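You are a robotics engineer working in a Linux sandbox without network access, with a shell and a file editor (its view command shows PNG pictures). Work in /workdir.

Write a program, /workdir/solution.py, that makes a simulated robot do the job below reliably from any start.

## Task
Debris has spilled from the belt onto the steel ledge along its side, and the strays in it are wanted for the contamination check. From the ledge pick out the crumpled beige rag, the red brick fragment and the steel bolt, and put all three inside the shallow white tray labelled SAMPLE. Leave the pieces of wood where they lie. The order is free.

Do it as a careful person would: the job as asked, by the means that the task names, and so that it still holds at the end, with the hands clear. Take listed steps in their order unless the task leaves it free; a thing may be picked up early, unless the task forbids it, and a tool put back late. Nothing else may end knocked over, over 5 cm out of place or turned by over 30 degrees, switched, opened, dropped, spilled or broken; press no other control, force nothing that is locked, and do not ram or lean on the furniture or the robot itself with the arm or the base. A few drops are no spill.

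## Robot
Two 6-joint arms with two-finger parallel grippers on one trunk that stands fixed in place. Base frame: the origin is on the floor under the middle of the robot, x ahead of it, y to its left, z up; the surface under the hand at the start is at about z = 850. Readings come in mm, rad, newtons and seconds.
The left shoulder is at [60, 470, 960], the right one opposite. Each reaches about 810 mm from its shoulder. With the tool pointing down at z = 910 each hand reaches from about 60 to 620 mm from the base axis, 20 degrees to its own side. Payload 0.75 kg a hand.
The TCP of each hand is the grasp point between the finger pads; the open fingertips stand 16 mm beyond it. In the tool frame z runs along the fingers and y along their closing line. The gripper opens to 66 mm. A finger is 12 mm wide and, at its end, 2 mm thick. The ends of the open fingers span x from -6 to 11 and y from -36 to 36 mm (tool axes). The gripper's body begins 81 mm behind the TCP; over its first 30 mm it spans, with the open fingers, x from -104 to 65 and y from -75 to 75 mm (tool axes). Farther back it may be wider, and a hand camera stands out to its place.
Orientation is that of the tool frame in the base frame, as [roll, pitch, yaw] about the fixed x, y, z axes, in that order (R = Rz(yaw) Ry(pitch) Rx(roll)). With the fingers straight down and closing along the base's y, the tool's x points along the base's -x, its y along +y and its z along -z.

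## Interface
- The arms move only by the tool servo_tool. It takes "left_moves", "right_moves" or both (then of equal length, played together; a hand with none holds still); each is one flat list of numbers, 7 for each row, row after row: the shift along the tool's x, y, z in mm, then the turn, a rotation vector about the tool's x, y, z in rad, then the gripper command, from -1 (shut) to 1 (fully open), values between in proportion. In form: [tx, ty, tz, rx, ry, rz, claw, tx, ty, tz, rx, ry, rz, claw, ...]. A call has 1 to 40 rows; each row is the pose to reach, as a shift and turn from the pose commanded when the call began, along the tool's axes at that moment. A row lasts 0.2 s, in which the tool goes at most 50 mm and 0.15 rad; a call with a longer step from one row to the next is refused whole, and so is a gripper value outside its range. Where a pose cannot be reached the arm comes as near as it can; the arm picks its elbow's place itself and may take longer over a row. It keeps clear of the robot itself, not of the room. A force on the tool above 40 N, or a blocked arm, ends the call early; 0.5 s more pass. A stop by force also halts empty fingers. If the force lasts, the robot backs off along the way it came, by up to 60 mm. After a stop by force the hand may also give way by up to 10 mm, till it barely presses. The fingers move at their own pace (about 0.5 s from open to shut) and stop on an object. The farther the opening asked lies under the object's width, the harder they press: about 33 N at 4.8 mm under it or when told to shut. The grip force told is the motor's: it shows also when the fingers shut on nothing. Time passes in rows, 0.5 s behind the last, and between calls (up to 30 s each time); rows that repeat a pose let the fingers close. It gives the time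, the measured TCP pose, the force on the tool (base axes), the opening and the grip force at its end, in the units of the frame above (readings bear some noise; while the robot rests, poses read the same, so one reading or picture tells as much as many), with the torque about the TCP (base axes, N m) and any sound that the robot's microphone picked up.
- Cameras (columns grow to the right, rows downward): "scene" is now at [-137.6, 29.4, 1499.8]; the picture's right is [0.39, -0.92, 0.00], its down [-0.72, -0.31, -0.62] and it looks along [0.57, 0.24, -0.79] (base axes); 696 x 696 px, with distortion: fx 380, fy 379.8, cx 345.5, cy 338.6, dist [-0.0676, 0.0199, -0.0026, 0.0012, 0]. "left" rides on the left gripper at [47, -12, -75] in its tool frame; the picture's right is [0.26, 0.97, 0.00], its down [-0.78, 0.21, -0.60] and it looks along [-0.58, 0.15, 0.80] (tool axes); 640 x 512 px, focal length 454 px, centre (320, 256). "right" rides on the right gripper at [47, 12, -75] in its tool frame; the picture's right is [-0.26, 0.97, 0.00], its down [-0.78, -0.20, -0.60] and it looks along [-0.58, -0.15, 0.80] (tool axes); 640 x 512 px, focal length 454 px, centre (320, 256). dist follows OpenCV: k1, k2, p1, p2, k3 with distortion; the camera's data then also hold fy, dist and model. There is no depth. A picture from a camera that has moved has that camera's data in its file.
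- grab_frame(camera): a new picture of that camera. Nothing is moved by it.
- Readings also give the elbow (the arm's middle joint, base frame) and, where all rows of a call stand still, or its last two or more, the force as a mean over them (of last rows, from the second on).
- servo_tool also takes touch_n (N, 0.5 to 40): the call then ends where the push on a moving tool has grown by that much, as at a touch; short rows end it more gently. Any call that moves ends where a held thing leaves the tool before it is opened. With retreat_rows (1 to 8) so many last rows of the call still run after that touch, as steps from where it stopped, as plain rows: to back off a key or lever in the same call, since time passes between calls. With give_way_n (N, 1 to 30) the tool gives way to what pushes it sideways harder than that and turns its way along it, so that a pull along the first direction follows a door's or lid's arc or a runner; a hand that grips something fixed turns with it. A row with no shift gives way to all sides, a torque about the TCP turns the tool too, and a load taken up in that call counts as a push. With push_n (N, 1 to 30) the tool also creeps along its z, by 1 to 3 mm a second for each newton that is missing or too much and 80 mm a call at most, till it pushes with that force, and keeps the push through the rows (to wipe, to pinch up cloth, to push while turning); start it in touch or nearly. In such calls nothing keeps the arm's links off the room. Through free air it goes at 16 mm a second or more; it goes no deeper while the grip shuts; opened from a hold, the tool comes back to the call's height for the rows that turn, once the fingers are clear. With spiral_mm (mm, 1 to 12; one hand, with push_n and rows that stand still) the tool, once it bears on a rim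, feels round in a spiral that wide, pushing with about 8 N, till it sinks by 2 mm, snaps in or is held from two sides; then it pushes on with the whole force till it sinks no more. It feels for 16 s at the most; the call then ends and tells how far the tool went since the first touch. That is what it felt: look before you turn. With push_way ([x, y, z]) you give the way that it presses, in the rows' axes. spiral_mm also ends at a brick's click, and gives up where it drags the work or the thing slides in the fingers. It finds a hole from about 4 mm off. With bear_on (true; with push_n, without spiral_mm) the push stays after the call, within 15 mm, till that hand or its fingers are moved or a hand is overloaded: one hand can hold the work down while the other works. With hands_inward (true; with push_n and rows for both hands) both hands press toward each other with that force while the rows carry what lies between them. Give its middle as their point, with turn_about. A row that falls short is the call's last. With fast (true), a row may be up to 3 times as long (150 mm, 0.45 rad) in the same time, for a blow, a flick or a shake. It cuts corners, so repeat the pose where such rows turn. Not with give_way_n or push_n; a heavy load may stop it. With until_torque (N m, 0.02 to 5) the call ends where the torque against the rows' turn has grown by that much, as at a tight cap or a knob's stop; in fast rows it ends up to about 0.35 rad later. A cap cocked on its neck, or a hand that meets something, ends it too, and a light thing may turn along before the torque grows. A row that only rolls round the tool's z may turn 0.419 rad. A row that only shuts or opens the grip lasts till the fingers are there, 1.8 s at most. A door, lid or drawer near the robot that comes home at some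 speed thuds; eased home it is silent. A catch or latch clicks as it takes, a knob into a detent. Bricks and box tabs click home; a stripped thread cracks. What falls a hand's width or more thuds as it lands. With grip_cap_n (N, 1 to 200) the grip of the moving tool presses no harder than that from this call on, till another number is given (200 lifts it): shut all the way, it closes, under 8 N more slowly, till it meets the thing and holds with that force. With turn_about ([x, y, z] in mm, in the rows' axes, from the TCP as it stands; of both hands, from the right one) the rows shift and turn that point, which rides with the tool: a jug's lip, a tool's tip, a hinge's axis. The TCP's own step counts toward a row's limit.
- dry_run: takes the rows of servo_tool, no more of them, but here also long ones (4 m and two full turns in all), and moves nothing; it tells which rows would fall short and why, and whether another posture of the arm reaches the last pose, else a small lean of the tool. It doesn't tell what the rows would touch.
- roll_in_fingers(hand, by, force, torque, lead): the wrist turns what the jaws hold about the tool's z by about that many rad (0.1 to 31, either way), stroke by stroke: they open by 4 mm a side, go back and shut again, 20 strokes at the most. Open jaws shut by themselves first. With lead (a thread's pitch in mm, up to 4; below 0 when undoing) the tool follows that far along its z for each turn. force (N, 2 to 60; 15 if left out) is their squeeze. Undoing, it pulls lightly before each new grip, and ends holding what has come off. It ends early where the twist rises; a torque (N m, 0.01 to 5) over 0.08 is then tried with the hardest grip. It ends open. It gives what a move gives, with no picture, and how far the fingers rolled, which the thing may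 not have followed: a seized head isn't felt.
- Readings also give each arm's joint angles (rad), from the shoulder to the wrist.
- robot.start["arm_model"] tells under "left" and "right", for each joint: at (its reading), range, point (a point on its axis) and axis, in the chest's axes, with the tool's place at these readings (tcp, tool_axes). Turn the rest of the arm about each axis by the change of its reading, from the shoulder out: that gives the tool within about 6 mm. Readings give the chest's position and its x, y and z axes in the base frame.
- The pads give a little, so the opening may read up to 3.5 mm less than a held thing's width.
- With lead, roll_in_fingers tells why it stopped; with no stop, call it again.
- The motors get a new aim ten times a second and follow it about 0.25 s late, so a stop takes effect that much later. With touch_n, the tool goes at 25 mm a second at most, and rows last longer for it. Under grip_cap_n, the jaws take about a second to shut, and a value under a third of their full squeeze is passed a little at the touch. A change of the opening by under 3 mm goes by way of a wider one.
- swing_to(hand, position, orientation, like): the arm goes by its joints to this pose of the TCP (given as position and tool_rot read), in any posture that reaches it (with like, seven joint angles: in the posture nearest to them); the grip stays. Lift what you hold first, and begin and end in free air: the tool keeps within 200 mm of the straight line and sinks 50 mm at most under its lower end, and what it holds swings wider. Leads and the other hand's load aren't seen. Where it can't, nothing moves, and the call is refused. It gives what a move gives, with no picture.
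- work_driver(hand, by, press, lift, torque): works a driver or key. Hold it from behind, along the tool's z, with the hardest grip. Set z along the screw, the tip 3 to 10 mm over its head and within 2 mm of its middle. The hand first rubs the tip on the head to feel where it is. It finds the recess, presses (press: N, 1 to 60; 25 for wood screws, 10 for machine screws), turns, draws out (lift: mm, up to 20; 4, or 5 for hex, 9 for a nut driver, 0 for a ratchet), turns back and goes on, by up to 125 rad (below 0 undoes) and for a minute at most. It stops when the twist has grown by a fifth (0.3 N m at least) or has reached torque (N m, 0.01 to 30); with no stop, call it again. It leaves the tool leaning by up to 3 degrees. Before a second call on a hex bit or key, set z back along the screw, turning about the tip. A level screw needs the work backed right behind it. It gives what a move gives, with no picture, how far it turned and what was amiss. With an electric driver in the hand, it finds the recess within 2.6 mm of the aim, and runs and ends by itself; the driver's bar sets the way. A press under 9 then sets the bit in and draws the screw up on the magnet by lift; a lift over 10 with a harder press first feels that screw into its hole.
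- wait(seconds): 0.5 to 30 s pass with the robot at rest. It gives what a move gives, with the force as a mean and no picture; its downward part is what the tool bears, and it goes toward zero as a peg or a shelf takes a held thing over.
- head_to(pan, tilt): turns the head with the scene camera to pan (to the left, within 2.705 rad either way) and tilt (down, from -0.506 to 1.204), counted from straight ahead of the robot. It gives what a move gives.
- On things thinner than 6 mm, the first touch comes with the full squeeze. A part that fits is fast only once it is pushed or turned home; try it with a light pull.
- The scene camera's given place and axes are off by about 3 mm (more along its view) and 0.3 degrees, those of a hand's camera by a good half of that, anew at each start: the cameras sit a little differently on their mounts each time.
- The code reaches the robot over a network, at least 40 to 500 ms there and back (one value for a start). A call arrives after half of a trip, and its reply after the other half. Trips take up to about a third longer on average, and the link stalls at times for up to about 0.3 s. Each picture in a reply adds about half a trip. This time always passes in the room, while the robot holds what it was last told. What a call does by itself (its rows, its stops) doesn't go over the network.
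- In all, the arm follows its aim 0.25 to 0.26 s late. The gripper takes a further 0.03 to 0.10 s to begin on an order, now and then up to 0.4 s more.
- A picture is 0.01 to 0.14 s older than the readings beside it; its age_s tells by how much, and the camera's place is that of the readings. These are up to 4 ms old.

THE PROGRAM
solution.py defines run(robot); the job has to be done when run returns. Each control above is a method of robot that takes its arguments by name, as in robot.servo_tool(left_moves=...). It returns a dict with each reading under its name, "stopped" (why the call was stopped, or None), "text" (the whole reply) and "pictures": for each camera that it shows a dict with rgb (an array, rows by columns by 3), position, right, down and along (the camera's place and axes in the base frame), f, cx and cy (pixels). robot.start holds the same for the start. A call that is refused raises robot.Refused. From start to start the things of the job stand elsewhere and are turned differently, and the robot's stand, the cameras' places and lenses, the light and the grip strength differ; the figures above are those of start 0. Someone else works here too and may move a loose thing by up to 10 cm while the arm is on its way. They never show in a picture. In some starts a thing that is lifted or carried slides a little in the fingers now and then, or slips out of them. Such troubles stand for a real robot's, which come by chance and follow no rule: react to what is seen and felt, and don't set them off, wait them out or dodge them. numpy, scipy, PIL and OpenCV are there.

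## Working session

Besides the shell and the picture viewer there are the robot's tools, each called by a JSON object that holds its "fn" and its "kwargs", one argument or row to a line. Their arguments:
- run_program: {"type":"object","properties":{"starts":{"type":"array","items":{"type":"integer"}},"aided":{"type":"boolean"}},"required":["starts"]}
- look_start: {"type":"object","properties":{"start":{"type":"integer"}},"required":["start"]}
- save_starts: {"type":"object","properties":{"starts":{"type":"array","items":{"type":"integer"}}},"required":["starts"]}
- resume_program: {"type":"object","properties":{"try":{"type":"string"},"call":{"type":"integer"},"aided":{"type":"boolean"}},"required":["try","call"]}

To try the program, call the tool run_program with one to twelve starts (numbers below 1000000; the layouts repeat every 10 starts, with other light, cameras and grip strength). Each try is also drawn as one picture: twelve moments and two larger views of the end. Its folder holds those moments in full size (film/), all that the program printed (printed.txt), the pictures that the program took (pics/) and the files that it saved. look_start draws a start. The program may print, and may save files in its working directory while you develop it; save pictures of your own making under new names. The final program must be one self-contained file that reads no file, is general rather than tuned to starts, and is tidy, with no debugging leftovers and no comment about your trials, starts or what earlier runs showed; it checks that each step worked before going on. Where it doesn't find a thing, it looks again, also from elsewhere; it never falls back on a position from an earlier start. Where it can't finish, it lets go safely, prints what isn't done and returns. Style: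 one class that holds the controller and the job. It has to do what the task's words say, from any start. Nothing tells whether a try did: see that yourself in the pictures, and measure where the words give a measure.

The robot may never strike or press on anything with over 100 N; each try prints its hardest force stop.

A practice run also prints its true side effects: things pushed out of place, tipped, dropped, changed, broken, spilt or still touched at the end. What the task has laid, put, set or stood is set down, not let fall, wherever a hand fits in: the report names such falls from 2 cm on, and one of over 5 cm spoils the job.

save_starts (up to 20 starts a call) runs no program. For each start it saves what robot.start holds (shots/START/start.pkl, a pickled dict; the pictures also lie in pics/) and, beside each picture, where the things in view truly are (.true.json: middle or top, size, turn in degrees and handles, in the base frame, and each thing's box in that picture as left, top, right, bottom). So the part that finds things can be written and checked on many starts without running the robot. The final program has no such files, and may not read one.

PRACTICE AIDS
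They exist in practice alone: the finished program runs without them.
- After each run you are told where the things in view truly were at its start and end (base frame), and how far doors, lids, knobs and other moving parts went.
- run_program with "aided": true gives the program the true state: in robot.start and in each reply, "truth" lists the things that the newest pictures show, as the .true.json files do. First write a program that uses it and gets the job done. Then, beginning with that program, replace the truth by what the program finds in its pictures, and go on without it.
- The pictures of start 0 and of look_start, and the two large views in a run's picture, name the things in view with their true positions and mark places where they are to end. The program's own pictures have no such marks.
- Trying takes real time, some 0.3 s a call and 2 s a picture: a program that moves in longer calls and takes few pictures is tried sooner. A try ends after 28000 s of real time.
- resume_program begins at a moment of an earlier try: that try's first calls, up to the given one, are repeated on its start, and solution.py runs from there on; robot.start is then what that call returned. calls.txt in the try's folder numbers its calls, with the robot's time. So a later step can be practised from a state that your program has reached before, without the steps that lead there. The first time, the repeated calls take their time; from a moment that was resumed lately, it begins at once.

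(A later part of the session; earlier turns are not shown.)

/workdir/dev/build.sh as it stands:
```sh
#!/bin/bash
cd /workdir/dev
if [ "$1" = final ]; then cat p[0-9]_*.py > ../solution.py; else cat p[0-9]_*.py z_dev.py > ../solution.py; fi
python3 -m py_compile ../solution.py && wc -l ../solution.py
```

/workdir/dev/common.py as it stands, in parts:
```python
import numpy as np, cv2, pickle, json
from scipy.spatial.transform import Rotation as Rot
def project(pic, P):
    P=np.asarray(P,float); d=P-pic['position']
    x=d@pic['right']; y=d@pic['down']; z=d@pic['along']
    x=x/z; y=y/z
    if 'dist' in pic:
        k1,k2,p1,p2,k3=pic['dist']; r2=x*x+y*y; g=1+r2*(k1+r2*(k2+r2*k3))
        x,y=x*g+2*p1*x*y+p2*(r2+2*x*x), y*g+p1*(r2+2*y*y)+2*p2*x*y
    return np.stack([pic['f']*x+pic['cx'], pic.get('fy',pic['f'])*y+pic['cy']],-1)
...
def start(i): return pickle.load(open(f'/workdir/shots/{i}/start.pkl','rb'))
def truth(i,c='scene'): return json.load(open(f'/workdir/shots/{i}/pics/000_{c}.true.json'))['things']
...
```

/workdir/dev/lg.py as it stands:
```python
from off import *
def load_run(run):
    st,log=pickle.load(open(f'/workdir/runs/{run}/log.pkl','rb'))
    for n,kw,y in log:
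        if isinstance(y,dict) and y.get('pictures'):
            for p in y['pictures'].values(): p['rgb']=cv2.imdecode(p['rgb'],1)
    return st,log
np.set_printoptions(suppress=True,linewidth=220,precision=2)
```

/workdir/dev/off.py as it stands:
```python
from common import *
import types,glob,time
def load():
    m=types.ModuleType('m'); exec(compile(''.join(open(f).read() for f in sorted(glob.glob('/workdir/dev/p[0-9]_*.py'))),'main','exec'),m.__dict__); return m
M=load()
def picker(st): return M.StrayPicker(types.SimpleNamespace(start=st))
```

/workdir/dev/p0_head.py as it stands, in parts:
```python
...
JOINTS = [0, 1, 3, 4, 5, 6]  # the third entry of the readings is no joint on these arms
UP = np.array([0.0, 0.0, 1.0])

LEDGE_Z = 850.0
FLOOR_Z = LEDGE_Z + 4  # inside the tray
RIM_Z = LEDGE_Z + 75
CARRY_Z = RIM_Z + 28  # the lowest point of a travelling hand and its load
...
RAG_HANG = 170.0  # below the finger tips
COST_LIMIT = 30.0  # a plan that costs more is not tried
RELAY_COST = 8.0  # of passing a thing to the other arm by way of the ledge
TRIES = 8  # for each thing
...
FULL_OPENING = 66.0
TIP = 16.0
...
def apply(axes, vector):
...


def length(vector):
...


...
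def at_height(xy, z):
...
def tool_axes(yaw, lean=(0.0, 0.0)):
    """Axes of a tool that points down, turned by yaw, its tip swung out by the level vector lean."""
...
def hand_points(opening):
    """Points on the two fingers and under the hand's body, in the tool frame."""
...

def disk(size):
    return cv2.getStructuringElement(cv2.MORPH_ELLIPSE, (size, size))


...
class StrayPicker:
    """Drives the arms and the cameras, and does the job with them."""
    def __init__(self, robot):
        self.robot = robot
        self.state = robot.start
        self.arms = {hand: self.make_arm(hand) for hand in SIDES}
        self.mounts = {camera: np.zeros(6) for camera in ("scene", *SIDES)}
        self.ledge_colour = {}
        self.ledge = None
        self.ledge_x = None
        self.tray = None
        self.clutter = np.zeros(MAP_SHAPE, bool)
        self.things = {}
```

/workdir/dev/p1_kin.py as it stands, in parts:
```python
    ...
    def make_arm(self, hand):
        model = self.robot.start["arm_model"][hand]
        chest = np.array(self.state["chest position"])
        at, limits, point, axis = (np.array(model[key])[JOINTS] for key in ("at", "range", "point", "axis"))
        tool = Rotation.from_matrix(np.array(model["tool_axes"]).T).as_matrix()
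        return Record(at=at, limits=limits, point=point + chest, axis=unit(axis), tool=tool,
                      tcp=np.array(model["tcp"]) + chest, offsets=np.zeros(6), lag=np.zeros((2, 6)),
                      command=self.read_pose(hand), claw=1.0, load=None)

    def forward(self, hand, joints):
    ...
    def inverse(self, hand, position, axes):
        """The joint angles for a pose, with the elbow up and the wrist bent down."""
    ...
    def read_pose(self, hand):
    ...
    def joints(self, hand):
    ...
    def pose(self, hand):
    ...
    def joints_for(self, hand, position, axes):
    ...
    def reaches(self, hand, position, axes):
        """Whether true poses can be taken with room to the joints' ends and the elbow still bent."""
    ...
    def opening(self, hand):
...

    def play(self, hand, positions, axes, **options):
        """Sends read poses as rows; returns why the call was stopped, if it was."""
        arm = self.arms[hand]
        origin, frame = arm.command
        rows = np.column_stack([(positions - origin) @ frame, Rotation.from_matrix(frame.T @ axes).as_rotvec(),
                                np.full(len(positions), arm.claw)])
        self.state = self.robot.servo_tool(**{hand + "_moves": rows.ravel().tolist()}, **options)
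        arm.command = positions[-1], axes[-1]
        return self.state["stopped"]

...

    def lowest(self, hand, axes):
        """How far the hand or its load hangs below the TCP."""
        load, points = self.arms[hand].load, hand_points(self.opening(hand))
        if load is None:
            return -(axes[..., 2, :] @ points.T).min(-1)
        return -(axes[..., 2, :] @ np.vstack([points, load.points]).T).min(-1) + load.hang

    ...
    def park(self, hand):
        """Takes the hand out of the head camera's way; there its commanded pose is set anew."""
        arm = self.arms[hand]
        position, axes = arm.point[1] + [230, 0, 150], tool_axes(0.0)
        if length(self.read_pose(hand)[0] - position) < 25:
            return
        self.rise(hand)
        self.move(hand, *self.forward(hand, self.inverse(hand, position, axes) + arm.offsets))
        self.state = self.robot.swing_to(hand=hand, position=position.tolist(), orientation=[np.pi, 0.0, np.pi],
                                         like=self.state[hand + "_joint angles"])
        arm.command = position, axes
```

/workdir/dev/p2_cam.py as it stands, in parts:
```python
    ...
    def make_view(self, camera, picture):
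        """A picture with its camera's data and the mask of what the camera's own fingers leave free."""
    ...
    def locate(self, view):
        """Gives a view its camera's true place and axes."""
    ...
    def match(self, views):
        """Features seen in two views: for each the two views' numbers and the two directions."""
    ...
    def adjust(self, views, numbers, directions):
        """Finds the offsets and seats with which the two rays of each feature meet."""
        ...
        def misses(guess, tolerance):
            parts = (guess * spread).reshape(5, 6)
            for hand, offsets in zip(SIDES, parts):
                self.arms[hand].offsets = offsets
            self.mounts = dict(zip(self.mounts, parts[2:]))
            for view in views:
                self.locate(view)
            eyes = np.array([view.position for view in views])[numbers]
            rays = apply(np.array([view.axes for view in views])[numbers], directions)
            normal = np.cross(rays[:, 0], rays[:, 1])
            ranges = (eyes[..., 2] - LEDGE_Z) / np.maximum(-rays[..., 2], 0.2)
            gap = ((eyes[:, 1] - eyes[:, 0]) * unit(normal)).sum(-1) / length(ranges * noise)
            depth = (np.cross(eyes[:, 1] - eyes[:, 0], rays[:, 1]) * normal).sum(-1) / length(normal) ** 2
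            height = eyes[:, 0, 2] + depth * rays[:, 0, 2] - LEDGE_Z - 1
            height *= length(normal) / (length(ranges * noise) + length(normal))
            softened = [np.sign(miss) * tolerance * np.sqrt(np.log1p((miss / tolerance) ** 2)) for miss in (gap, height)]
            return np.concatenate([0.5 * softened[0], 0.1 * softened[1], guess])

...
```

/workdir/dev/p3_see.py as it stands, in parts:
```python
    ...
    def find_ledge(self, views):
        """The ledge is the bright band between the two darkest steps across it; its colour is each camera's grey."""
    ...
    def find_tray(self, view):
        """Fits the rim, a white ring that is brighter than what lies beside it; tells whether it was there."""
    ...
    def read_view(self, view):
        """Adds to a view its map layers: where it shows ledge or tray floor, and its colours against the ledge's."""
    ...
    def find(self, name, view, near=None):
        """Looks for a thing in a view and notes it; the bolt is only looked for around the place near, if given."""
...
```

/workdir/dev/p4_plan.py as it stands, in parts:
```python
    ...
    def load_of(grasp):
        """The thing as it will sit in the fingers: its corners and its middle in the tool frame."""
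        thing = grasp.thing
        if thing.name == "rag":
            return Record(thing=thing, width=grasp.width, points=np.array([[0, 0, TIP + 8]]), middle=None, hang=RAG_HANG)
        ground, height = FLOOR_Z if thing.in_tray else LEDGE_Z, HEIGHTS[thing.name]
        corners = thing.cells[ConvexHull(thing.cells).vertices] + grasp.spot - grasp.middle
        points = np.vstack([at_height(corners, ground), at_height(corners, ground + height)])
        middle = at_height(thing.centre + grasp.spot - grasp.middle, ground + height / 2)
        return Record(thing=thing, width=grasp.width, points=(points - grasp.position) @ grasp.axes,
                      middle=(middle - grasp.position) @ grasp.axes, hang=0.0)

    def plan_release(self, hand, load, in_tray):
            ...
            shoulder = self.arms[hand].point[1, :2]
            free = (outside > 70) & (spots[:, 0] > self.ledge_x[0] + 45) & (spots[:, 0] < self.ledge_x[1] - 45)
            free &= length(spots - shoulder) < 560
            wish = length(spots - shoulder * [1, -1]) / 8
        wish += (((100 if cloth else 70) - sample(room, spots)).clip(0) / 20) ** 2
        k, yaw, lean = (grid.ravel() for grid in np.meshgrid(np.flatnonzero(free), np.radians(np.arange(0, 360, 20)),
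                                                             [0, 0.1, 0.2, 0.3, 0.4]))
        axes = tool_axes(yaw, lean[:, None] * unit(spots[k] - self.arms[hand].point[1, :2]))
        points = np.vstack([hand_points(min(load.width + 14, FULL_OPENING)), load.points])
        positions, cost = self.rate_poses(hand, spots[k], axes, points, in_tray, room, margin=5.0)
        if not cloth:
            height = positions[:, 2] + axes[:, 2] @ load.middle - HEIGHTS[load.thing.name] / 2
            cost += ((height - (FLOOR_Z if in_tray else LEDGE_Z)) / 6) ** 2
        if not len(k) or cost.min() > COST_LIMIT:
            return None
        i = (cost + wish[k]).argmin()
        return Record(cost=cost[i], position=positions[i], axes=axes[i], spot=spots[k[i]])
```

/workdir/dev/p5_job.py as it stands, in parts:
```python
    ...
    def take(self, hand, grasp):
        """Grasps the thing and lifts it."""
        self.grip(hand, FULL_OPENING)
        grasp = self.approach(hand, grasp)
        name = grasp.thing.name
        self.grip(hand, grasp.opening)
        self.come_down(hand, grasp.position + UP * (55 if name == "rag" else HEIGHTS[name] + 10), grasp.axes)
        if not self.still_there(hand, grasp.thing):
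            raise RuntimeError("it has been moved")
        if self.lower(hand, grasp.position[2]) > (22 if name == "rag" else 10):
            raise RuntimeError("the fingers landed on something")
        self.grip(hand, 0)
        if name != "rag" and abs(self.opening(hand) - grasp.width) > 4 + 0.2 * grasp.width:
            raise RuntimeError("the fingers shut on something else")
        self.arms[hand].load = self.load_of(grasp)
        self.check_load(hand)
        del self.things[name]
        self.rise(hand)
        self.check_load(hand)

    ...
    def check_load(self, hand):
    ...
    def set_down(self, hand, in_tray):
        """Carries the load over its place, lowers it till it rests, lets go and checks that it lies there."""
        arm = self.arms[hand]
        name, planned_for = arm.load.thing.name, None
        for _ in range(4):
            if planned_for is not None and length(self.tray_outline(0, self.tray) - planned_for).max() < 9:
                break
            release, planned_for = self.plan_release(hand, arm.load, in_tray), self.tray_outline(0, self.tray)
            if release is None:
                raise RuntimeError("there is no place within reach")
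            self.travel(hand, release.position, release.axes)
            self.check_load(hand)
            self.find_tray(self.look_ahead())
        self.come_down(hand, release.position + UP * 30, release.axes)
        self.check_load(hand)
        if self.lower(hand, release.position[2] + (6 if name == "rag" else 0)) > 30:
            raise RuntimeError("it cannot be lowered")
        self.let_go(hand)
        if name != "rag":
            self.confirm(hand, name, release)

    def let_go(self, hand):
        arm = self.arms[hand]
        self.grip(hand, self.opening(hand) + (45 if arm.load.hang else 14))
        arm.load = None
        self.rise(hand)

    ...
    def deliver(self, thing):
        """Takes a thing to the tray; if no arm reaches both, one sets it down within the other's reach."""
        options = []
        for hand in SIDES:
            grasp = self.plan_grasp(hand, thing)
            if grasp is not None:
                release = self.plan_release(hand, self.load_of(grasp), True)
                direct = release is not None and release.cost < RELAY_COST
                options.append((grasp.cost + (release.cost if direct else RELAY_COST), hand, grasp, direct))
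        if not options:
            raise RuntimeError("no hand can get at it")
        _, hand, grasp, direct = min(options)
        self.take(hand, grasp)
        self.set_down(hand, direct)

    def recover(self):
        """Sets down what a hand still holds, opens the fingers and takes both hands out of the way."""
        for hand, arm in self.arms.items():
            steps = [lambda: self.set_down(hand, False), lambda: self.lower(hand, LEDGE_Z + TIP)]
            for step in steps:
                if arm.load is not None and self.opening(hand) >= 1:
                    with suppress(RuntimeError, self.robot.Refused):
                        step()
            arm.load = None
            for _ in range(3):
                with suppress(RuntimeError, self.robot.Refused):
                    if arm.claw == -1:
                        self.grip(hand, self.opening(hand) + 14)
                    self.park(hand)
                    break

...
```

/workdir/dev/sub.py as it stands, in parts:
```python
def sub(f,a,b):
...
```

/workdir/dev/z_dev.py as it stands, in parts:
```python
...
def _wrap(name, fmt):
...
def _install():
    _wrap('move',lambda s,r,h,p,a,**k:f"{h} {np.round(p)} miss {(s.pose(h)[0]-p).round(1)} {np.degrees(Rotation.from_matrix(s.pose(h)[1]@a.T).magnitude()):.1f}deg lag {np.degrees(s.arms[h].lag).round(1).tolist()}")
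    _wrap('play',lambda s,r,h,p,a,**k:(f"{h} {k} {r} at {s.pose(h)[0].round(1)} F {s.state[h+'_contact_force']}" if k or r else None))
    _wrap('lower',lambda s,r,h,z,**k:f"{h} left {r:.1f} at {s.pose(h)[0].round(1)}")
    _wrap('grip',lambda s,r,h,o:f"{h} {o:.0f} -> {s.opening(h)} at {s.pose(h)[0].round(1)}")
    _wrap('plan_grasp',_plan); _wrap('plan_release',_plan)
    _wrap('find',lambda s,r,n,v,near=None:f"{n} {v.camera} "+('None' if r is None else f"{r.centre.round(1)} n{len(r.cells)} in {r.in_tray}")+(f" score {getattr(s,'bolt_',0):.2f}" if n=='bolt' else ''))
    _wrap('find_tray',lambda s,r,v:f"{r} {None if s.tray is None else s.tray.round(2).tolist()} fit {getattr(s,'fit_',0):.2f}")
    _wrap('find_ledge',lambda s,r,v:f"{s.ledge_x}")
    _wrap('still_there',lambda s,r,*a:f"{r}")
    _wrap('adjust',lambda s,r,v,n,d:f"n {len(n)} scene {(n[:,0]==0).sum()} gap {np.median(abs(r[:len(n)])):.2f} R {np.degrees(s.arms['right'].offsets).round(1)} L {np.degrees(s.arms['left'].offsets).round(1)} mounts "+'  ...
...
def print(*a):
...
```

```bash
cd /workdir/dev; python3 - <<'EOF'
from lg import *
L=pickle.load(open('../runs/008_start1/exp.pkl','rb'))
prev=None
for i,(tag,h,aim,q,qr,F,T,cp,rp) in enumerate(L):
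    if tag=='z':
        w=L[i+2]
        print(cp.round(),'e',np.degrees(aim-q).round(2),'drift',np.degrees(w[3]-q).round(1),'dz',(rp-cp).round(1),'F',np.round(F))
for j in (0,1,2,4):
    print(j,'q ',np.degrees([x[3][j] for x in L if x[0]==f'j{j}']-L[74][3][j]).round(2))
    print(j,'e ',np.degrees([x[2][j]-x[3][j] for x in L if x[0]==f'j{j}']).round(2))
EOF
```

```text
[ 309. -157. 1010.] e [ 0.17 -0.38 -0.44 -0.04 -0.61 -0.18] drift [-0.   0.  -0.1  0.  -0.1 -0.1] dz [-1.4 -3.6 -4.9] F [-10. -13.  -4.]
[ 309. -157.  990.] e [ 0.12 -0.08  0.3  -0.01 -0.7  -0.07] drift [ 0.   0.1  0.1  0.  -0.  -0.1] dz [ 0.  -1.4  1. ] F [3. 2. 8.]
[ 309. -157.  970.] e [ 0.08 -0.07  0.05  0.01 -0.13 -0.  ] drift [-0.   0.   0.1  0.1 -0.  -0. ] dz [ 0.4 -0.6 -0.2] F [2. 2. 7.]
[ 309. -157.  950.] e [ 0.1  -0.07 -0.04 -0.1   0.04 -0.06] drift [ 0.   0.1  0.  -0.   0.   0. ] dz [ 0.3 -0.4 -0.7] F [1. 3. 7.]
[ 309. -157.  970.] e [ 0.06 -1.23 -0.97 -0.01  0.4  -0.11] drift [-0.  -0.  -0.1  0.1  0.1 -0. ] dz [ -1.7  -2.9 -13.4] F [-5. -6. -8.]
[ 309. -157.  990.] e [ 0.08 -2.03 -0.91 -0.11  0.29 -0.06] drift [-0.  -0.1 -0.1 -0.  -0.1  0. ] dz [ -1.3  -2.1 -18.7] F [ -2.  -2. -10.]
[ 396.  -47. 1010.] e [ 0.1  -0.11 -1.24 -0.03  0.55  0.02] drift [ 0.   0.1 -0.3  0.   0.2  0. ] dz [ 0.2 -1.3 -7.4] F [-20. -28. -12.]
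[396. -47. 990.] e [ 0.11 -1.56  0.13 -0.08 -0.26 -0.09] drift [ 0.  -0.1  0.3 -0.  -0.2 -0.1] dz [  0.7  -0.5 -14. ] F [15. 18.  8.]
[396. -47. 970.] e [ 0.07 -2.07  0.17 -0.05 -0.16 -0.11] drift [-0.   0.  -0.   0.1  0.  -0. ] dz [  0.5  -0.4 -18.6] F [17. 20.  6.]
[396. -47. 950.] e [ 0.11 -1.65  0.29 -0.17 -0.26 -0.07] drift [ 0.  -0.1  0.2 -0.1 -0.2  0. ] dz [  0.2  -0.7 -14. ] F [18. 21. 10.]
[396. -47. 970.] e [ 0.08 -1.46 -0.93 -0.14  0.41 -0.11] drift [ 0.   0.  -0.3 -0.1  0.2  0. ] dz [ -0.7  -1.5 -18.6] F [-12. -14.  -8.]
[396. -47. 990.] e [ 0.06 -0.85 -1.4  -0.07  0.56 -0.02] drift [-0.   0.  -0.4  0.   0.1 -0. ] dz [ -0.7  -1.6 -15.2] F [-15. -18. -10.]
[ 328.   56. 1010.] e [ 0.25  0.19 -1.89 -0.06  0.22  0.09] drift [ 0.   0.  -0.1 -0.  -0.1  0. ] dz [ 0.4 -4.6 -9.1] F [ -8. -16.  -3.]
[328.  56. 990.] e [ 0.15 -1.05 -0.38 -0.01 -0.05 -0.12] drift [ 0.  -0.   0.2 -0.  -0.1  0. ] dz [  1.   -1.5 -13.1] F [ 9. 16.  7.]
[328.  56. 970.] e [ 0.1  -1.48 -0.46  0.01  0.02 -0.11] drift [ 0.  -0.   0.1 -0.  -0.1  0. ] dz [  0.3  -1.8 -18. ] F [10. 19.  6.]
[328.  56. 950.] e [ 0.09 -1.38 -0.09  0.01 -0.13 -0.08] drift [ 0.  -0.   0.1 -0.  -0.1  0. ] dz [  0.4  -1.6 -14.9] F [ 8. 17.  5.]
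[328.  56. 970.] e [ 0.05 -1.43 -0.75  0.06  0.22 -0.17] drift [ 0.   0.  -0.1 -0.  -0.   0. ] dz [ -0.1  -1.9 -19.1] F [ -9. -19.  -8.]
[328.  56. 990.] e [ 0.02 -1.   -1.12  0.11  0.27 -0.18] drift [-0.  -0.  -0.1  0.1 -0.  -0. ] dz [ -0.3  -2.  -16.8] F [-10. -21.  -9.]
[ 354. -410. 1010.] e [-0.2  -1.63  0.15 -0.17 -0.03  0.03] drift [-0.1 -0.1  0.1 -0.   0.  -0.1] dz [ 1.5  1.8 -7.8] F [15.  5.  4.]
[ 354. -410.  990.] e [-0.05 -0.7   0.05 -0.08 -0.05  0.18] drift [ 0.  -0.   0.1  0.  -0.1  0. ] dz [ 0.3  0.4 -3.4] F [9. 2. 6.]
[ 354. -410.  970.] e [ 0.03  0.15 -0.01 -0.22 -0.15  0.31] drift [-0.  -0.   0.1 -0.  -0.1 -0. ] dz [-0.7  0.2  0.7] F [2. 0. 8.]
[ 354. -410.  950.] e [ 0.01  0.04  0.15 -0.1  -0.19  0.25] drift [-0.  -0.   0.2  0.1 -0.2 -0.1] dz [0.1 0.1 0.9] F [ 3. -0.  8.]
[ 354. -410.  970.] e [-0.   -1.33 -1.19 -0.18  0.48  0.26] drift [-0.  -0.  -0.2  0.   0.1 -0. ] dz [ -4.5  -0.5 -12.7] F [ -1.  -0. -10.]
[ 354. -410.  990.] e [-0.04 -1.48 -1.2  -0.16  0.48  0.2 ] drift [-0.   0.  -0.2  0.   0.1 -0. ] dz [ -3.7  -0.2 -13.7] F [ -0.   1. -11.]
[ 456. -199. 1000.] e [ 0.35 -0.29 -0.76 -0.04  0.32  0.26] drift [ 0.1 -0.   0.1 -0.1 -0.1  0.1] dz [ 0.4 -3.2 -6.4] F [-18. -13.  -8.]
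0 q  [ 0.19  0.45  0.52  0.69  0.7   0.76  0.97  1.23  1.24  1.24  1.19  0.98  0.75  0.56  0.46  0.42  0.3   0.23 -0.06 -0.11 -0.12 -0.12 -0.11  0.16]
0 e  [ 0.21  0.1   0.18  0.16  0.3   0.39  0.33  0.22  0.06 -0.09 -0.19 -0.13 -0.05 -0.01 -0.06 -0.17 -0.2  -0.28 -0.14 -0.24 -0.08  0.07  0.21  0.09]
1 q  [0.45 0.89 1.02 1.27 1.62 1.81 2.31 2.8  2.83 2.76 2.78 2.8  2.8  2.71 2.6  2.62 1.99 1.92 1.43 1.3  1.19 1.19 1.16 1.15]
1 e  [-0.36 -0.45 -0.23 -0.13 -0.13  0.03 -0.12 -0.25 -0.64 -0.92 -1.28 -1.66 -2.   -2.26 -2.51 -2.88 -2.6  -2.88 -2.73 -2.96 -2.5  -2.15 -1.77 -1.4 ]
2 q  [-0.43 -0.23 -0.17  0.72  0.67  1.21  1.42  1.56  1.54  1.45  1.4   1.    0.61  0.12  0.07 -0.11 -0.32 -0.98 -1.27 -1.41 -1.49 -1.32 -1.25 -0.77]
2 e  [-0.03  0.12  0.41 -0.13  0.27  0.08  0.22  0.43  0.09 -0.17 -0.47 -0.41 -0.37 -0.23 -0.53 -0.7  -0.84 -0.53 -0.59 -0.8  -0.37 -0.19  0.09 -0.04]
4 q  [0.15 0.4  0.55 0.48 0.57 0.93 1.12 1.08 1.21 1.28 1.15 1.19 1.24 0.77 0.75 0.76 0.81 0.14 0.12 0.12 0.13 0.13 0.14 0.19]
4 e  [ 0.43  0.34  0.33  0.55  0.62  0.4   0.36  0.55  0.27  0.05  0.04 -0.16 -0.36 -0.04 -0.16 -0.33 -0.53 -0.   -0.14 -0.29 -0.15 -0.    0.14  0.24]
```

```bash
cd /workdir/dev; cat >> lg.py <<'EOF'
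def views_of(run,c=None):
    st,log=load_run(run); c=c or picker(st); V=[]
    for k,(n,kw,y) in enumerate(log):
        if not isinstance(y,dict): continue
        if n=='grab_frame':
            v=c.make_view(kw['camera'],y['pictures'][kw['camera']]); v.call=k+1; v.truth={t['name']:t for t in y.get('truth',[])} if isinstance(y.get('truth'),list) else y.get('truth'); v.state=c.state; V.append(v)
        else: c.state=y
    return c,V
EOF
cat > t_cal2.py <<'EOF'
from lg import *
import off,sys,re
src=''.join(open(f).read() for f in sorted(glob.glob('/workdir/dev/p[0-9]_*.py')))
c,V=views_of('007_start1')
print(type(V[0].truth), list(V[0].truth)[:5])
cal=V[:13]; n,d=c.match(cal)
for w in ('0.1','0.03','0.01','0.0'):
    m=types.ModuleType('m'); exec(src.replace('0.1 * softened[1]',w+' * softened[1]'),m.__dict__)
    m.StrayPicker.adjust(c,cal,n,d)
    for v in V: c.locate(v)
    eyes=np.array([v.position for v in cal])[n]; rays=M.apply(np.array([v.axes for v in cal])[n],d)
    nor=np.cross(rays[:,0],rays[:,1]); dep=(np.cross(eyes[:,1]-eyes[:,0],rays[:,1])*nor).sum(-1)/M.length(nor)**2
    P=eyes[:,0]+dep[:,None]*rays[:,0]; ok=M.length(nor)>0.15
    print(w,'R',np.degrees(c.arms['right'].offsets).round(1),'L',np.degrees(c.arms['left'].offsets).round(1),[ (x[:3].round(1),np.degrees(x[3:]).round(2)) for x in c.mounts.values()][0],'z pct',np.percentile(P[ok,2],[5,10,25,50,75]).round(1))
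    c.find_tray(V[13]); c.find_ledge([V[13]]+cal[1:]); out=f'   tray {c.tray[:2]} ledge {c.ledge_x}'
    for v in V:
        if v.call in (40,78,102): 
            th=c.find('bolt',c.read_view(v),np.array([460,-76])); out+=f' {v.camera} {th.centre}'
    print(out)
EOF
python3 t_cal2.py
```

```text
<class 'dict'> ['brick fragment', 'sample tray', 'steel bolt', 'rag', 'pine sample']
0.1 R [-1.9  0.1 -0.4  3.6 -1.  -1.2] L [-1.5  0.1 -0.4  4.2 -2.6  1.6] (array([ 1.8, -4. ,  2.2]), array([ 0.58,  0.41, -0.12])) z pct [846.6 848.2 849.7 851.4 858. ]
   tray [330.5 148.5] ledge [223. 513.] scene [464.56 -75.62] right [465. -76.] right [464.25 -77.1 ]
0.03 R [-1.9  0.1 -0.4  3.6 -1.  -1.2] L [-1.5  0.1 -0.3  4.2 -2.6  1.6] (array([ 1.8, -3.9,  2.3]), array([ 0.57,  0.4 , -0.12])) z pct [846.2 847.8 849.3 851.1 857.8]
   tray [330.5 148.5] ledge [222. 513.] scene [464.5 -75.5] right [465. -76.] right [464.48 -76.85]
0.01 R [-1.9  0.1 -0.4  3.6 -1.  -1.2] L [-1.5  0.1 -0.3  4.2 -2.6  1.6] (array([ 1.8, -3.9,  2.3]), array([ 0.56,  0.4 , -0.12])) z pct [846.  847.7 849.2 851.  857.7]
   tray [330.5 148.5] ledge [222. 513.] scene [464.5 -75.5] right [465. -76.] right [464.48 -76.85]
0.0 R [-1.9  0.1 -0.4  3.6 -1.  -1.2] L [-1.5  0.1 -0.3  4.2 -2.6  1.6] (array([ 1.8, -3.9,  2.3]), array([ 0.56,  0.4 , -0.12])) z pct [846.  847.6 849.2 851.  857.7]
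   tray [330.5 148.5] ledge [222. 513.] scene [464.5 -75.5] right [465. -76.] right [464.48 -76.85]
```

```bash
cd /workdir/dev; cat > t_cal2.py <<'EOF'
from lg import *
src=''.join(open(f).read() for f in sorted(glob.glob('/workdir/dev/p[0-9]_*.py')))
c,V=views_of('007_start1')
cal=V[:13]; n,d=c.match(cal)
def ev(c):
    for v in V: c.locate(v)
    c.find_tray(V[13]); c.find_ledge([V[13]]+cal[1:]); out=f'   tray {c.tray[:2]-[324,149]} ledge {c.ledge_x}'
    for v in V:
        if v.call in (40,78,130,134,137,172,180,206,210): 
            t=np.array(v.truth['steel bolt']['centre'][:2])
            th=c.find('bolt',c.read_view(v),t); out+=f' {v.camera[0]}{(th.centre-t).round()}'
    print(out)
for w,h in (('0.5','0.1'),('0.15','0.03'),('0.05','0.01'),('0.02','0.004')):
    m=types.ModuleType('m'); exec(src.replace('0.1 * softened[1]',h+' * softened[1]').replace('0.5 * softened[0]',w+' * softened[0]'),m.__dict__)
    r=m.StrayPicker.adjust(c,cal,n,d)
    print(w,'gap',np.median(abs(r[:len(n)]))/float(w),'R',np.degrees(c.arms['right'].offsets).round(1),'L',np.degrees(c.arms['left'].offsets).round(1),[ (x[:3].round(1).tolist(),np.degrees(x[3:]).round(2).tolist()) for x in c.mounts.values()])
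    ev(c)
EOF
python3 t_cal2.py; cat fitm.py | head -60
```

```text
0.5 gap 0.40804979943189207 R [-1.9  0.1 -0.4  3.6 -1.  -1.2] L [-1.5  0.1 -0.4  4.2 -2.6  1.6] [([1.8, -4.0, 2.2], [0.58, 0.41, -0.12]), ([-0.3, -2.0, 0.4], [-0.12, -0.18, -0.13]), ([0.0, -1.4, -3.0], [-0.21, -0.01, -0.01])]
   tray [ 6.5 -0.5] ledge [223. 513.] s[9. 0.] r[9. 0.] r[10.  6.] s[5. 0.] r[8. 2.] r[10.  6.] l[10. -6.] l[18. -2.] s[14. -0.]
0.15 gap 0.49658859528246385 R [-1.8  0.1  0.   3.6 -1.3 -1. ] L [-1.4 -0.  -0.   4.  -2.8  1.8] [([1.8, -3.3, 1.2], [0.48, 0.35, -0.13]), ([-0.5, -0.6, 0.1], [0.02, -0.07, -0.05]), ([0.0, -1.0, -1.2], [-0.03, -0.02, -0.02])]
   tray [4. 0.] ledge [220. 510.] s[6. 1.] r[7. 0.] r[9. 6.] s[2. 1.] r[6. 2.] r[9. 6.] l[10. -5.] l[18. -1.] s[11. -0.]
0.05 gap 1.0672404767412935 R [-0.7  0.   0.1  3.6 -1.1 -0.9] L [-0.8  0.  -0.   3.9 -2.   2.8] [([0.4, -1.1, 0.0], [0.18, 0.08, -0.05]), ([-0.3, -0.1, 0.1], [0.01, -0.01, -0.0]), ([0.0, -0.2, -0.1], [0.01, -0.0, -0.01])]
   tray [-3.5  2.5] ledge [212. 499.] s[-4.  6.] r[-1.  8.] r[ 1. 10.] s[-6.  5.] r[-1.  6.] r[ 1. 10.] l[ 3. -2.] l[13. -1.] s[1. 4.]
0.02 gap 1.6568951176348135 R [ 0.1  0.   0.   3.1 -0.5  0.6] L [-0.2 -0.  -0.   3.6 -1.1  2.8] [([0.1, -0.2, -0.0], [0.03, 0.02, -0.0]), ([-0.1, -0.0, 0.0], [0.0, -0.0, -0.0]), ([0.1, 0.0, 0.0], [0.0, 0.01, -0.0])]
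   tray [-7.   2.5] ledge [208. 494.] s[-9.  7.] r[-6.  8.] r[-3.  9.] s[-10.   6.] r[-5.  4.] r[-3.  8.] l[-3.  1.] l[7. 0.] s[-3.  4.]
from ba import *
J=[0,1,3,4,5,6]
for run in ('003_start6','003_start4'):
  for h in ('right','left'):
    out,m,Q=pickle.load(open(f'ba_{run}_{h}.pkl','rb'))
    def res(x):
        r=[]; G=Rot.from_rotvec(x[9:12]/100)
        for q,T,Rt,dp,dr,n,st in out:
            q=np.array(q); p0,R0=fk(m,q); d=np.zeros(7); d[J]=x[:6]/100
            p1,R1=fk(m,q+d)
            pm=G.apply((T+dp-[400,0,1000]))*(1+x[12]/100)+[400,0,1000]+x[6:9]; Rm=G*Rot.from_rotvec(dr)
            r+=list((p1-p0)-(pm-T))+list(np.degrees((Rot.from_matrix(R1@R0.T)*Rm.inv()).as_rotvec())*5)
        return np.r_[r,x[:6]/10,x[6:9]/10]
    r=least_squares(res,np.zeros(13),loss='soft_l1'); R=r.fun[:-9].reshape(-1,6)
    print(run,h,'offs deg',np.degrees(r.x[:6]/100).round(2),'gauge',r.x[6:].round(1),'rms',R[:,:3].std(0).round(2),(R[:,3:].std(0)/5).round(2))
    d=np.zeros(7); d[J]=r.x[:6]/100
    print(np.array([fk(m,np.array(o[0])+d)[0]-fk(m,o[0])[0] for o in out[:5]]).round(1).tolist())
    # friction
L,M=pickle.load(open(f'../runs/003_start6/log.pkl','rb'))
print(M['right'])
for tag,c,x,st,cmd in L[1:10]+L[19:33]:
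    m=M[c]; q=np.array(st[c+'_joint angles'])
    def f(d):
        e=np.zeros(7); e[J]=d; p,R=fk(m,q+e); return np.r_[p-cmd[0],200*Rot.from_matrix(R@cmd[1].T).as_rotvec()]
    d=least_squares(f,np.zeros(6)).x
    print(c,q[J].round(2),'cmd-q',np.degrees(d).round(2))
```

```bash
cd /workdir/dev; python3 - <<'EOF'
from sub import sub
s=open('p1_kin.py').read()
a=s.index('    def play(self'); b=s.index('    def lowest(self')
new='''    def play(self, hand, joints):
        """Sends the read poses of these joint angles as rows."""
        arm = self.arms[hand]
        for first in range(0, len(joints), 20):
            origin, frame = self.forward(hand, arm.command)
            positions, axes = self.forward(hand, joints[first:first + 20])
            rows = np.column_stack([(positions - origin) @ frame, Rotation.from_matrix(frame.T @ axes).as_rotvec(),
                                    np.full(len(positions), arm.claw)])
            self.state = self.robot.servo_tool(**{hand + "_moves": rows.ravel().tolist()})
            if self.state["stopped"]:
                arm.command = self.joints(hand)
                raise RuntimeError(self.state["stopped"])
            arm.command = joints[first:first + 20][-1]

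    def line(self, hand, start, end, pace):
        """Joint angles that take the tool straight from start to end, easing in and out; pace is in mm a row."""
        positions, frames = self.forward(hand, np.array([start, end]))
        path = self.inverse(hand, np.linspace(*positions, 30), np.linspace(*frames, 30))
        path[:, 5] = np.linspace(start[5], end[5], 30)
        path[[0, -1]] = start, end
        steps = np.maximum(abs(np.diff(path, axis=0)).sum(-1) / 0.14, length(positions[1] - positions[0]) / 29 / pace)
        rows = np.concatenate([[0], np.cumsum(steps + 1e-6)])
        count = int(rows[-1] * 1.3) + 3
        speed = np.minimum(np.minimum(np.arange(1, count + 1), np.arange(count, 0, -1)), 1 + count / 5)
        marks = np.append(np.cumsum(speed) / speed.sum(), 1) * rows[-1]
        return np.column_stack([np.interp(marks, rows, angles) for angles in path.T])

    def move(self, hand, position, axes, pace=35.0, learn=True):
        """Goes along a line to a true pose. Each joint is aimed beyond its goal by the lag of its friction."""
        arm = self.arms[hand]
        before, goal = self.joints(hand), self.joints_for(hand, position, axes)
        lagging = ((goal < before).astype(int), np.arange(6))
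        moving = abs(goal - before) > 0.002
        self.play(hand, self.line(hand, arm.command, np.where(moving, goal + arm.lag[lagging], arm.command), pace))
        if learn:
            arm.lag[lagging] += 0.7 * moving * (goal - self.joints(hand))
            arm.lag = arm.lag.clip(JOINT_LAG - LAG_RANGE, JOINT_LAG + LAG_RANGE)

    def come_down(self, hand, position, axes):
        """Sinks to a true pose in stages, so that the joints keep their ways and their lags get known."""
        top = CARRY_Z + self.lowest(hand, axes)
        self.move(hand, at_height(position[:2], top), axes)
        for above in (55, 35, 20, 9, 3, 0, -2, -4):
            now = self.pose(hand)[0]
            if above <= 0 and length(now[:2] - position[:2]) < 1.8 and now[2] < position[2] + 6:
                return
            if position[2] + above < now[2] + (3 if above <= 0 else -3):
                self.move(hand, at_height(position[:2], position[2] + above), axes, pace=15.0)

    def lower(self, hand, position, axes):
        """Sinks in short steps till the soft arm stays behind, borne by something; returns how far above the pose."""
        z = self.pose(hand)[0][2]
        for aim in np.arange(z - 7, position[2] - 35, -7):
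            self.move(hand, at_height(position[:2], aim), axes, pace=5.0, learn=False)
            before, z = z, self.pose(hand)[0][2]
            if before - z < 2 and z - aim > (7 if z < position[2] + 4 else 22):
                break
        return z - position[2]

    def grip(self, hand, opening):
        """Sets the fingers' opening; at 0 they shut with their full squeeze."""
        arm = self.arms[hand]
        arm.claw = float(np.clip(2 * opening / FULL_OPENING - 1, -1, 1))
        self.play(hand, np.tile(arm.command, (2, 1)))

'''
open('p1_kin.py','w').write(s[:a]+new+s[b:])
sub('p1_kin.py','''offsets=np.zeros(6), lag=np.zeros((2, 6)),
                      command=self.read_pose(hand), claw=1.0, load=None)''','''offsets=np.zeros(6), lag=JOINT_LAG.copy(),
                      command=at, claw=1.0, load=None)''')
sub('p1_kin.py','''        self.move(hand, *self.forward(hand, self.inverse(hand, position, axes) + arm.offsets))
''','''        joints = self.inverse(hand, position, axes)
        self.play(hand, self.line(hand, arm.command, joints, 40.0))
''')
sub('p1_kin.py','''        arm.command = position, axes
''','''        arm.command, arm.lag = joints, JOINT_LAG.copy()
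''')
sub('p0_head.py','''UP = np.array([0.0, 0.0, 1.0])
''','''UP = np.array([0.0, 0.0, 1.0])
# Friction leaves each joint short of its aim, on its way up (first row) and down; the lags are refined within a range.
JOINT_LAG = np.radians([[0.2, 0.1, 0.2, 0.1, 0.3, 0.2], [-0.2, -1.8, -1.0, -0.1, -0.2, -0.2]])
LAG_RANGE = np.radians([0.6, 1.4, 1.0, 0.6, 0.8, 0.6])
''')
sub('p0_head.py','RELAY_COST = 8.0','RELAY_COST = 12.0')
sub('p0_head.py','''        self.things = {}
''','''        self.things = {}
        self.relayed = set()
''')
sub('p0_head.py','''def disk(size):''','''def release_opening(width):
    return FULL_OPENING if width > 42 else width + 16


def disk(size):''')
sub('p4_plan.py','hand_points(min(load.width + 14, FULL_OPENING))','hand_points(release_opening(load.width))')
sub('p4_plan.py','Record(thing=thing, width=grasp.width, points=np.array([[0, 0, TIP + 8]]), middle=None, hang=RAG_HANG)','Record(thing=thing, width=FULL_OPENING, points=np.array([[0, 0, TIP + 3]]), hang=RAG_HANG)')
sub('p5_job.py','self.lower(hand, grasp.position[2]) >','self.lower(hand, grasp.position, grasp.axes) >')
sub('p5_job.py','''        self.come_down(hand, release.position + UP * 30, release.axes)
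        self.check_load(hand)
        if self.lower(hand, release.position[2] + (6 if name == "rag" else 0)) > 30:
''','''        self.come_down(hand, release.position + UP * 22, release.axes)
        self.check_load(hand)
        if self.lower(hand, release.position, release.axes) > (30 if name == "rag" else 16):
''')
sub('p5_job.py','self.grip(hand, self.opening(hand) + (45 if arm.load.hang else 14))','self.grip(hand, release_opening(arm.load.width))')
sub('p5_job.py','''                direct = release is not None and release.cost < RELAY_COST
                options.append((grasp.cost + (release.cost if direct else RELAY_COST), hand, grasp, direct))
''','''                direct = release is not None and release.cost < relay_cost
                options.append((grasp.cost + (release.cost if direct else relay_cost), hand, grasp, direct))
''')
sub('p5_job.py','''        options = []
''','''        options, relay_cost = [], 2 * COST_LIMIT if thing.name in self.relayed else RELAY_COST
''')
sub('p5_job.py','''        self.set_down(hand, direct)
''','''        self.set_down(hand, direct)
        if not direct:
            self.relayed.add(thing.name)
''')
sub('p5_job.py','''            steps = [lambda: self.set_down(hand, False), lambda: self.lower(hand, LEDGE_Z + TIP)]
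            for step in steps:
                if arm.load is not None and self.opening(hand) >= 1:
                    with suppress(RuntimeError, self.robot.Refused):
                        step()
''','''            if arm.load is not None and self.opening(hand) >= 1:
                with suppress(RuntimeError, self.robot.Refused):
                    self.set_down(hand, False)
            if arm.load is not None and self.opening(hand) >= 1:
                with suppress(RuntimeError, self.robot.Refused):
                    position, axes = self.pose(hand)
                    self.lower(hand, at_height(position[:2], LEDGE_Z + TIP), axes)
''')
sub('p5_job.py','self.grip(hand, self.opening(hand) + 14)','self.grip(hand, release_opening(self.opening(hand)))')
sub('p2_cam.py','[0.5 * softened[0], 0.1 * softened[1], guess]','[0.25 * softened[0], 0.05 * softened[1], guess]')
sub('z_dev.py','''    _wrap('play',lambda s,r,h,p,a,**k:(f"{h} {k} {r} at {s.pose(h)[0].round(1)} F {s.state[h+'_contact_force']}" if k or r else None))
''','')
sub('z_dev.py','lambda s,r,h,z,**k:f"{h} left','lambda s,r,h,*a,**k:f"{h} left')
sub('z_dev.py','''deg lag {np.degrees(s.arms[h].lag).round(1).tolist()}")''','''deg F {np.round(s.state[h+'_contact_force'])}"+('' if k.get('learn',True) else ' low'))''')
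EOF
python3 - <<'EOF'
from off import *
c=picker(start(1)); rng=np.random.default_rng(0); worst=[0,0,0]
for i in range(400):
    P=[]
    while len(P)<2:
        p=np.array([rng.uniform(230,500),rng.uniform(-500,200),rng.uniform(870,1120)]); A=M.tool_axes(rng.uniform(0,6.3),rng.normal(0,.15,2))
        if c.reaches('right',p,A): P.append(c.inverse('right',p,A))
    if i%2: P[1]=P[0]+(P[1]-P[0])*rng.uniform(0,.2)
    q=np.vstack([P[0],c.line('right',P[0],P[1],40.)]); p,A=c.forward('right',q)
    worst=np.maximum(worst,[M.length(np.diff(p,axis=0)).max(),Rot.from_matrix(A[1:]@np.swapaxes(A[:-1],1,2)).magnitude().max(),len(q)])
print(worst, c.arms['right'].command-c.joints('right'))
EOF
./build.sh
```

```text
[29.64010488  0.1251805  88.        ] [-0.00061809  0.00147672 -0.00338476  0.00090723  0.00247357 -0.00122748]
1011 ../solution.py
```

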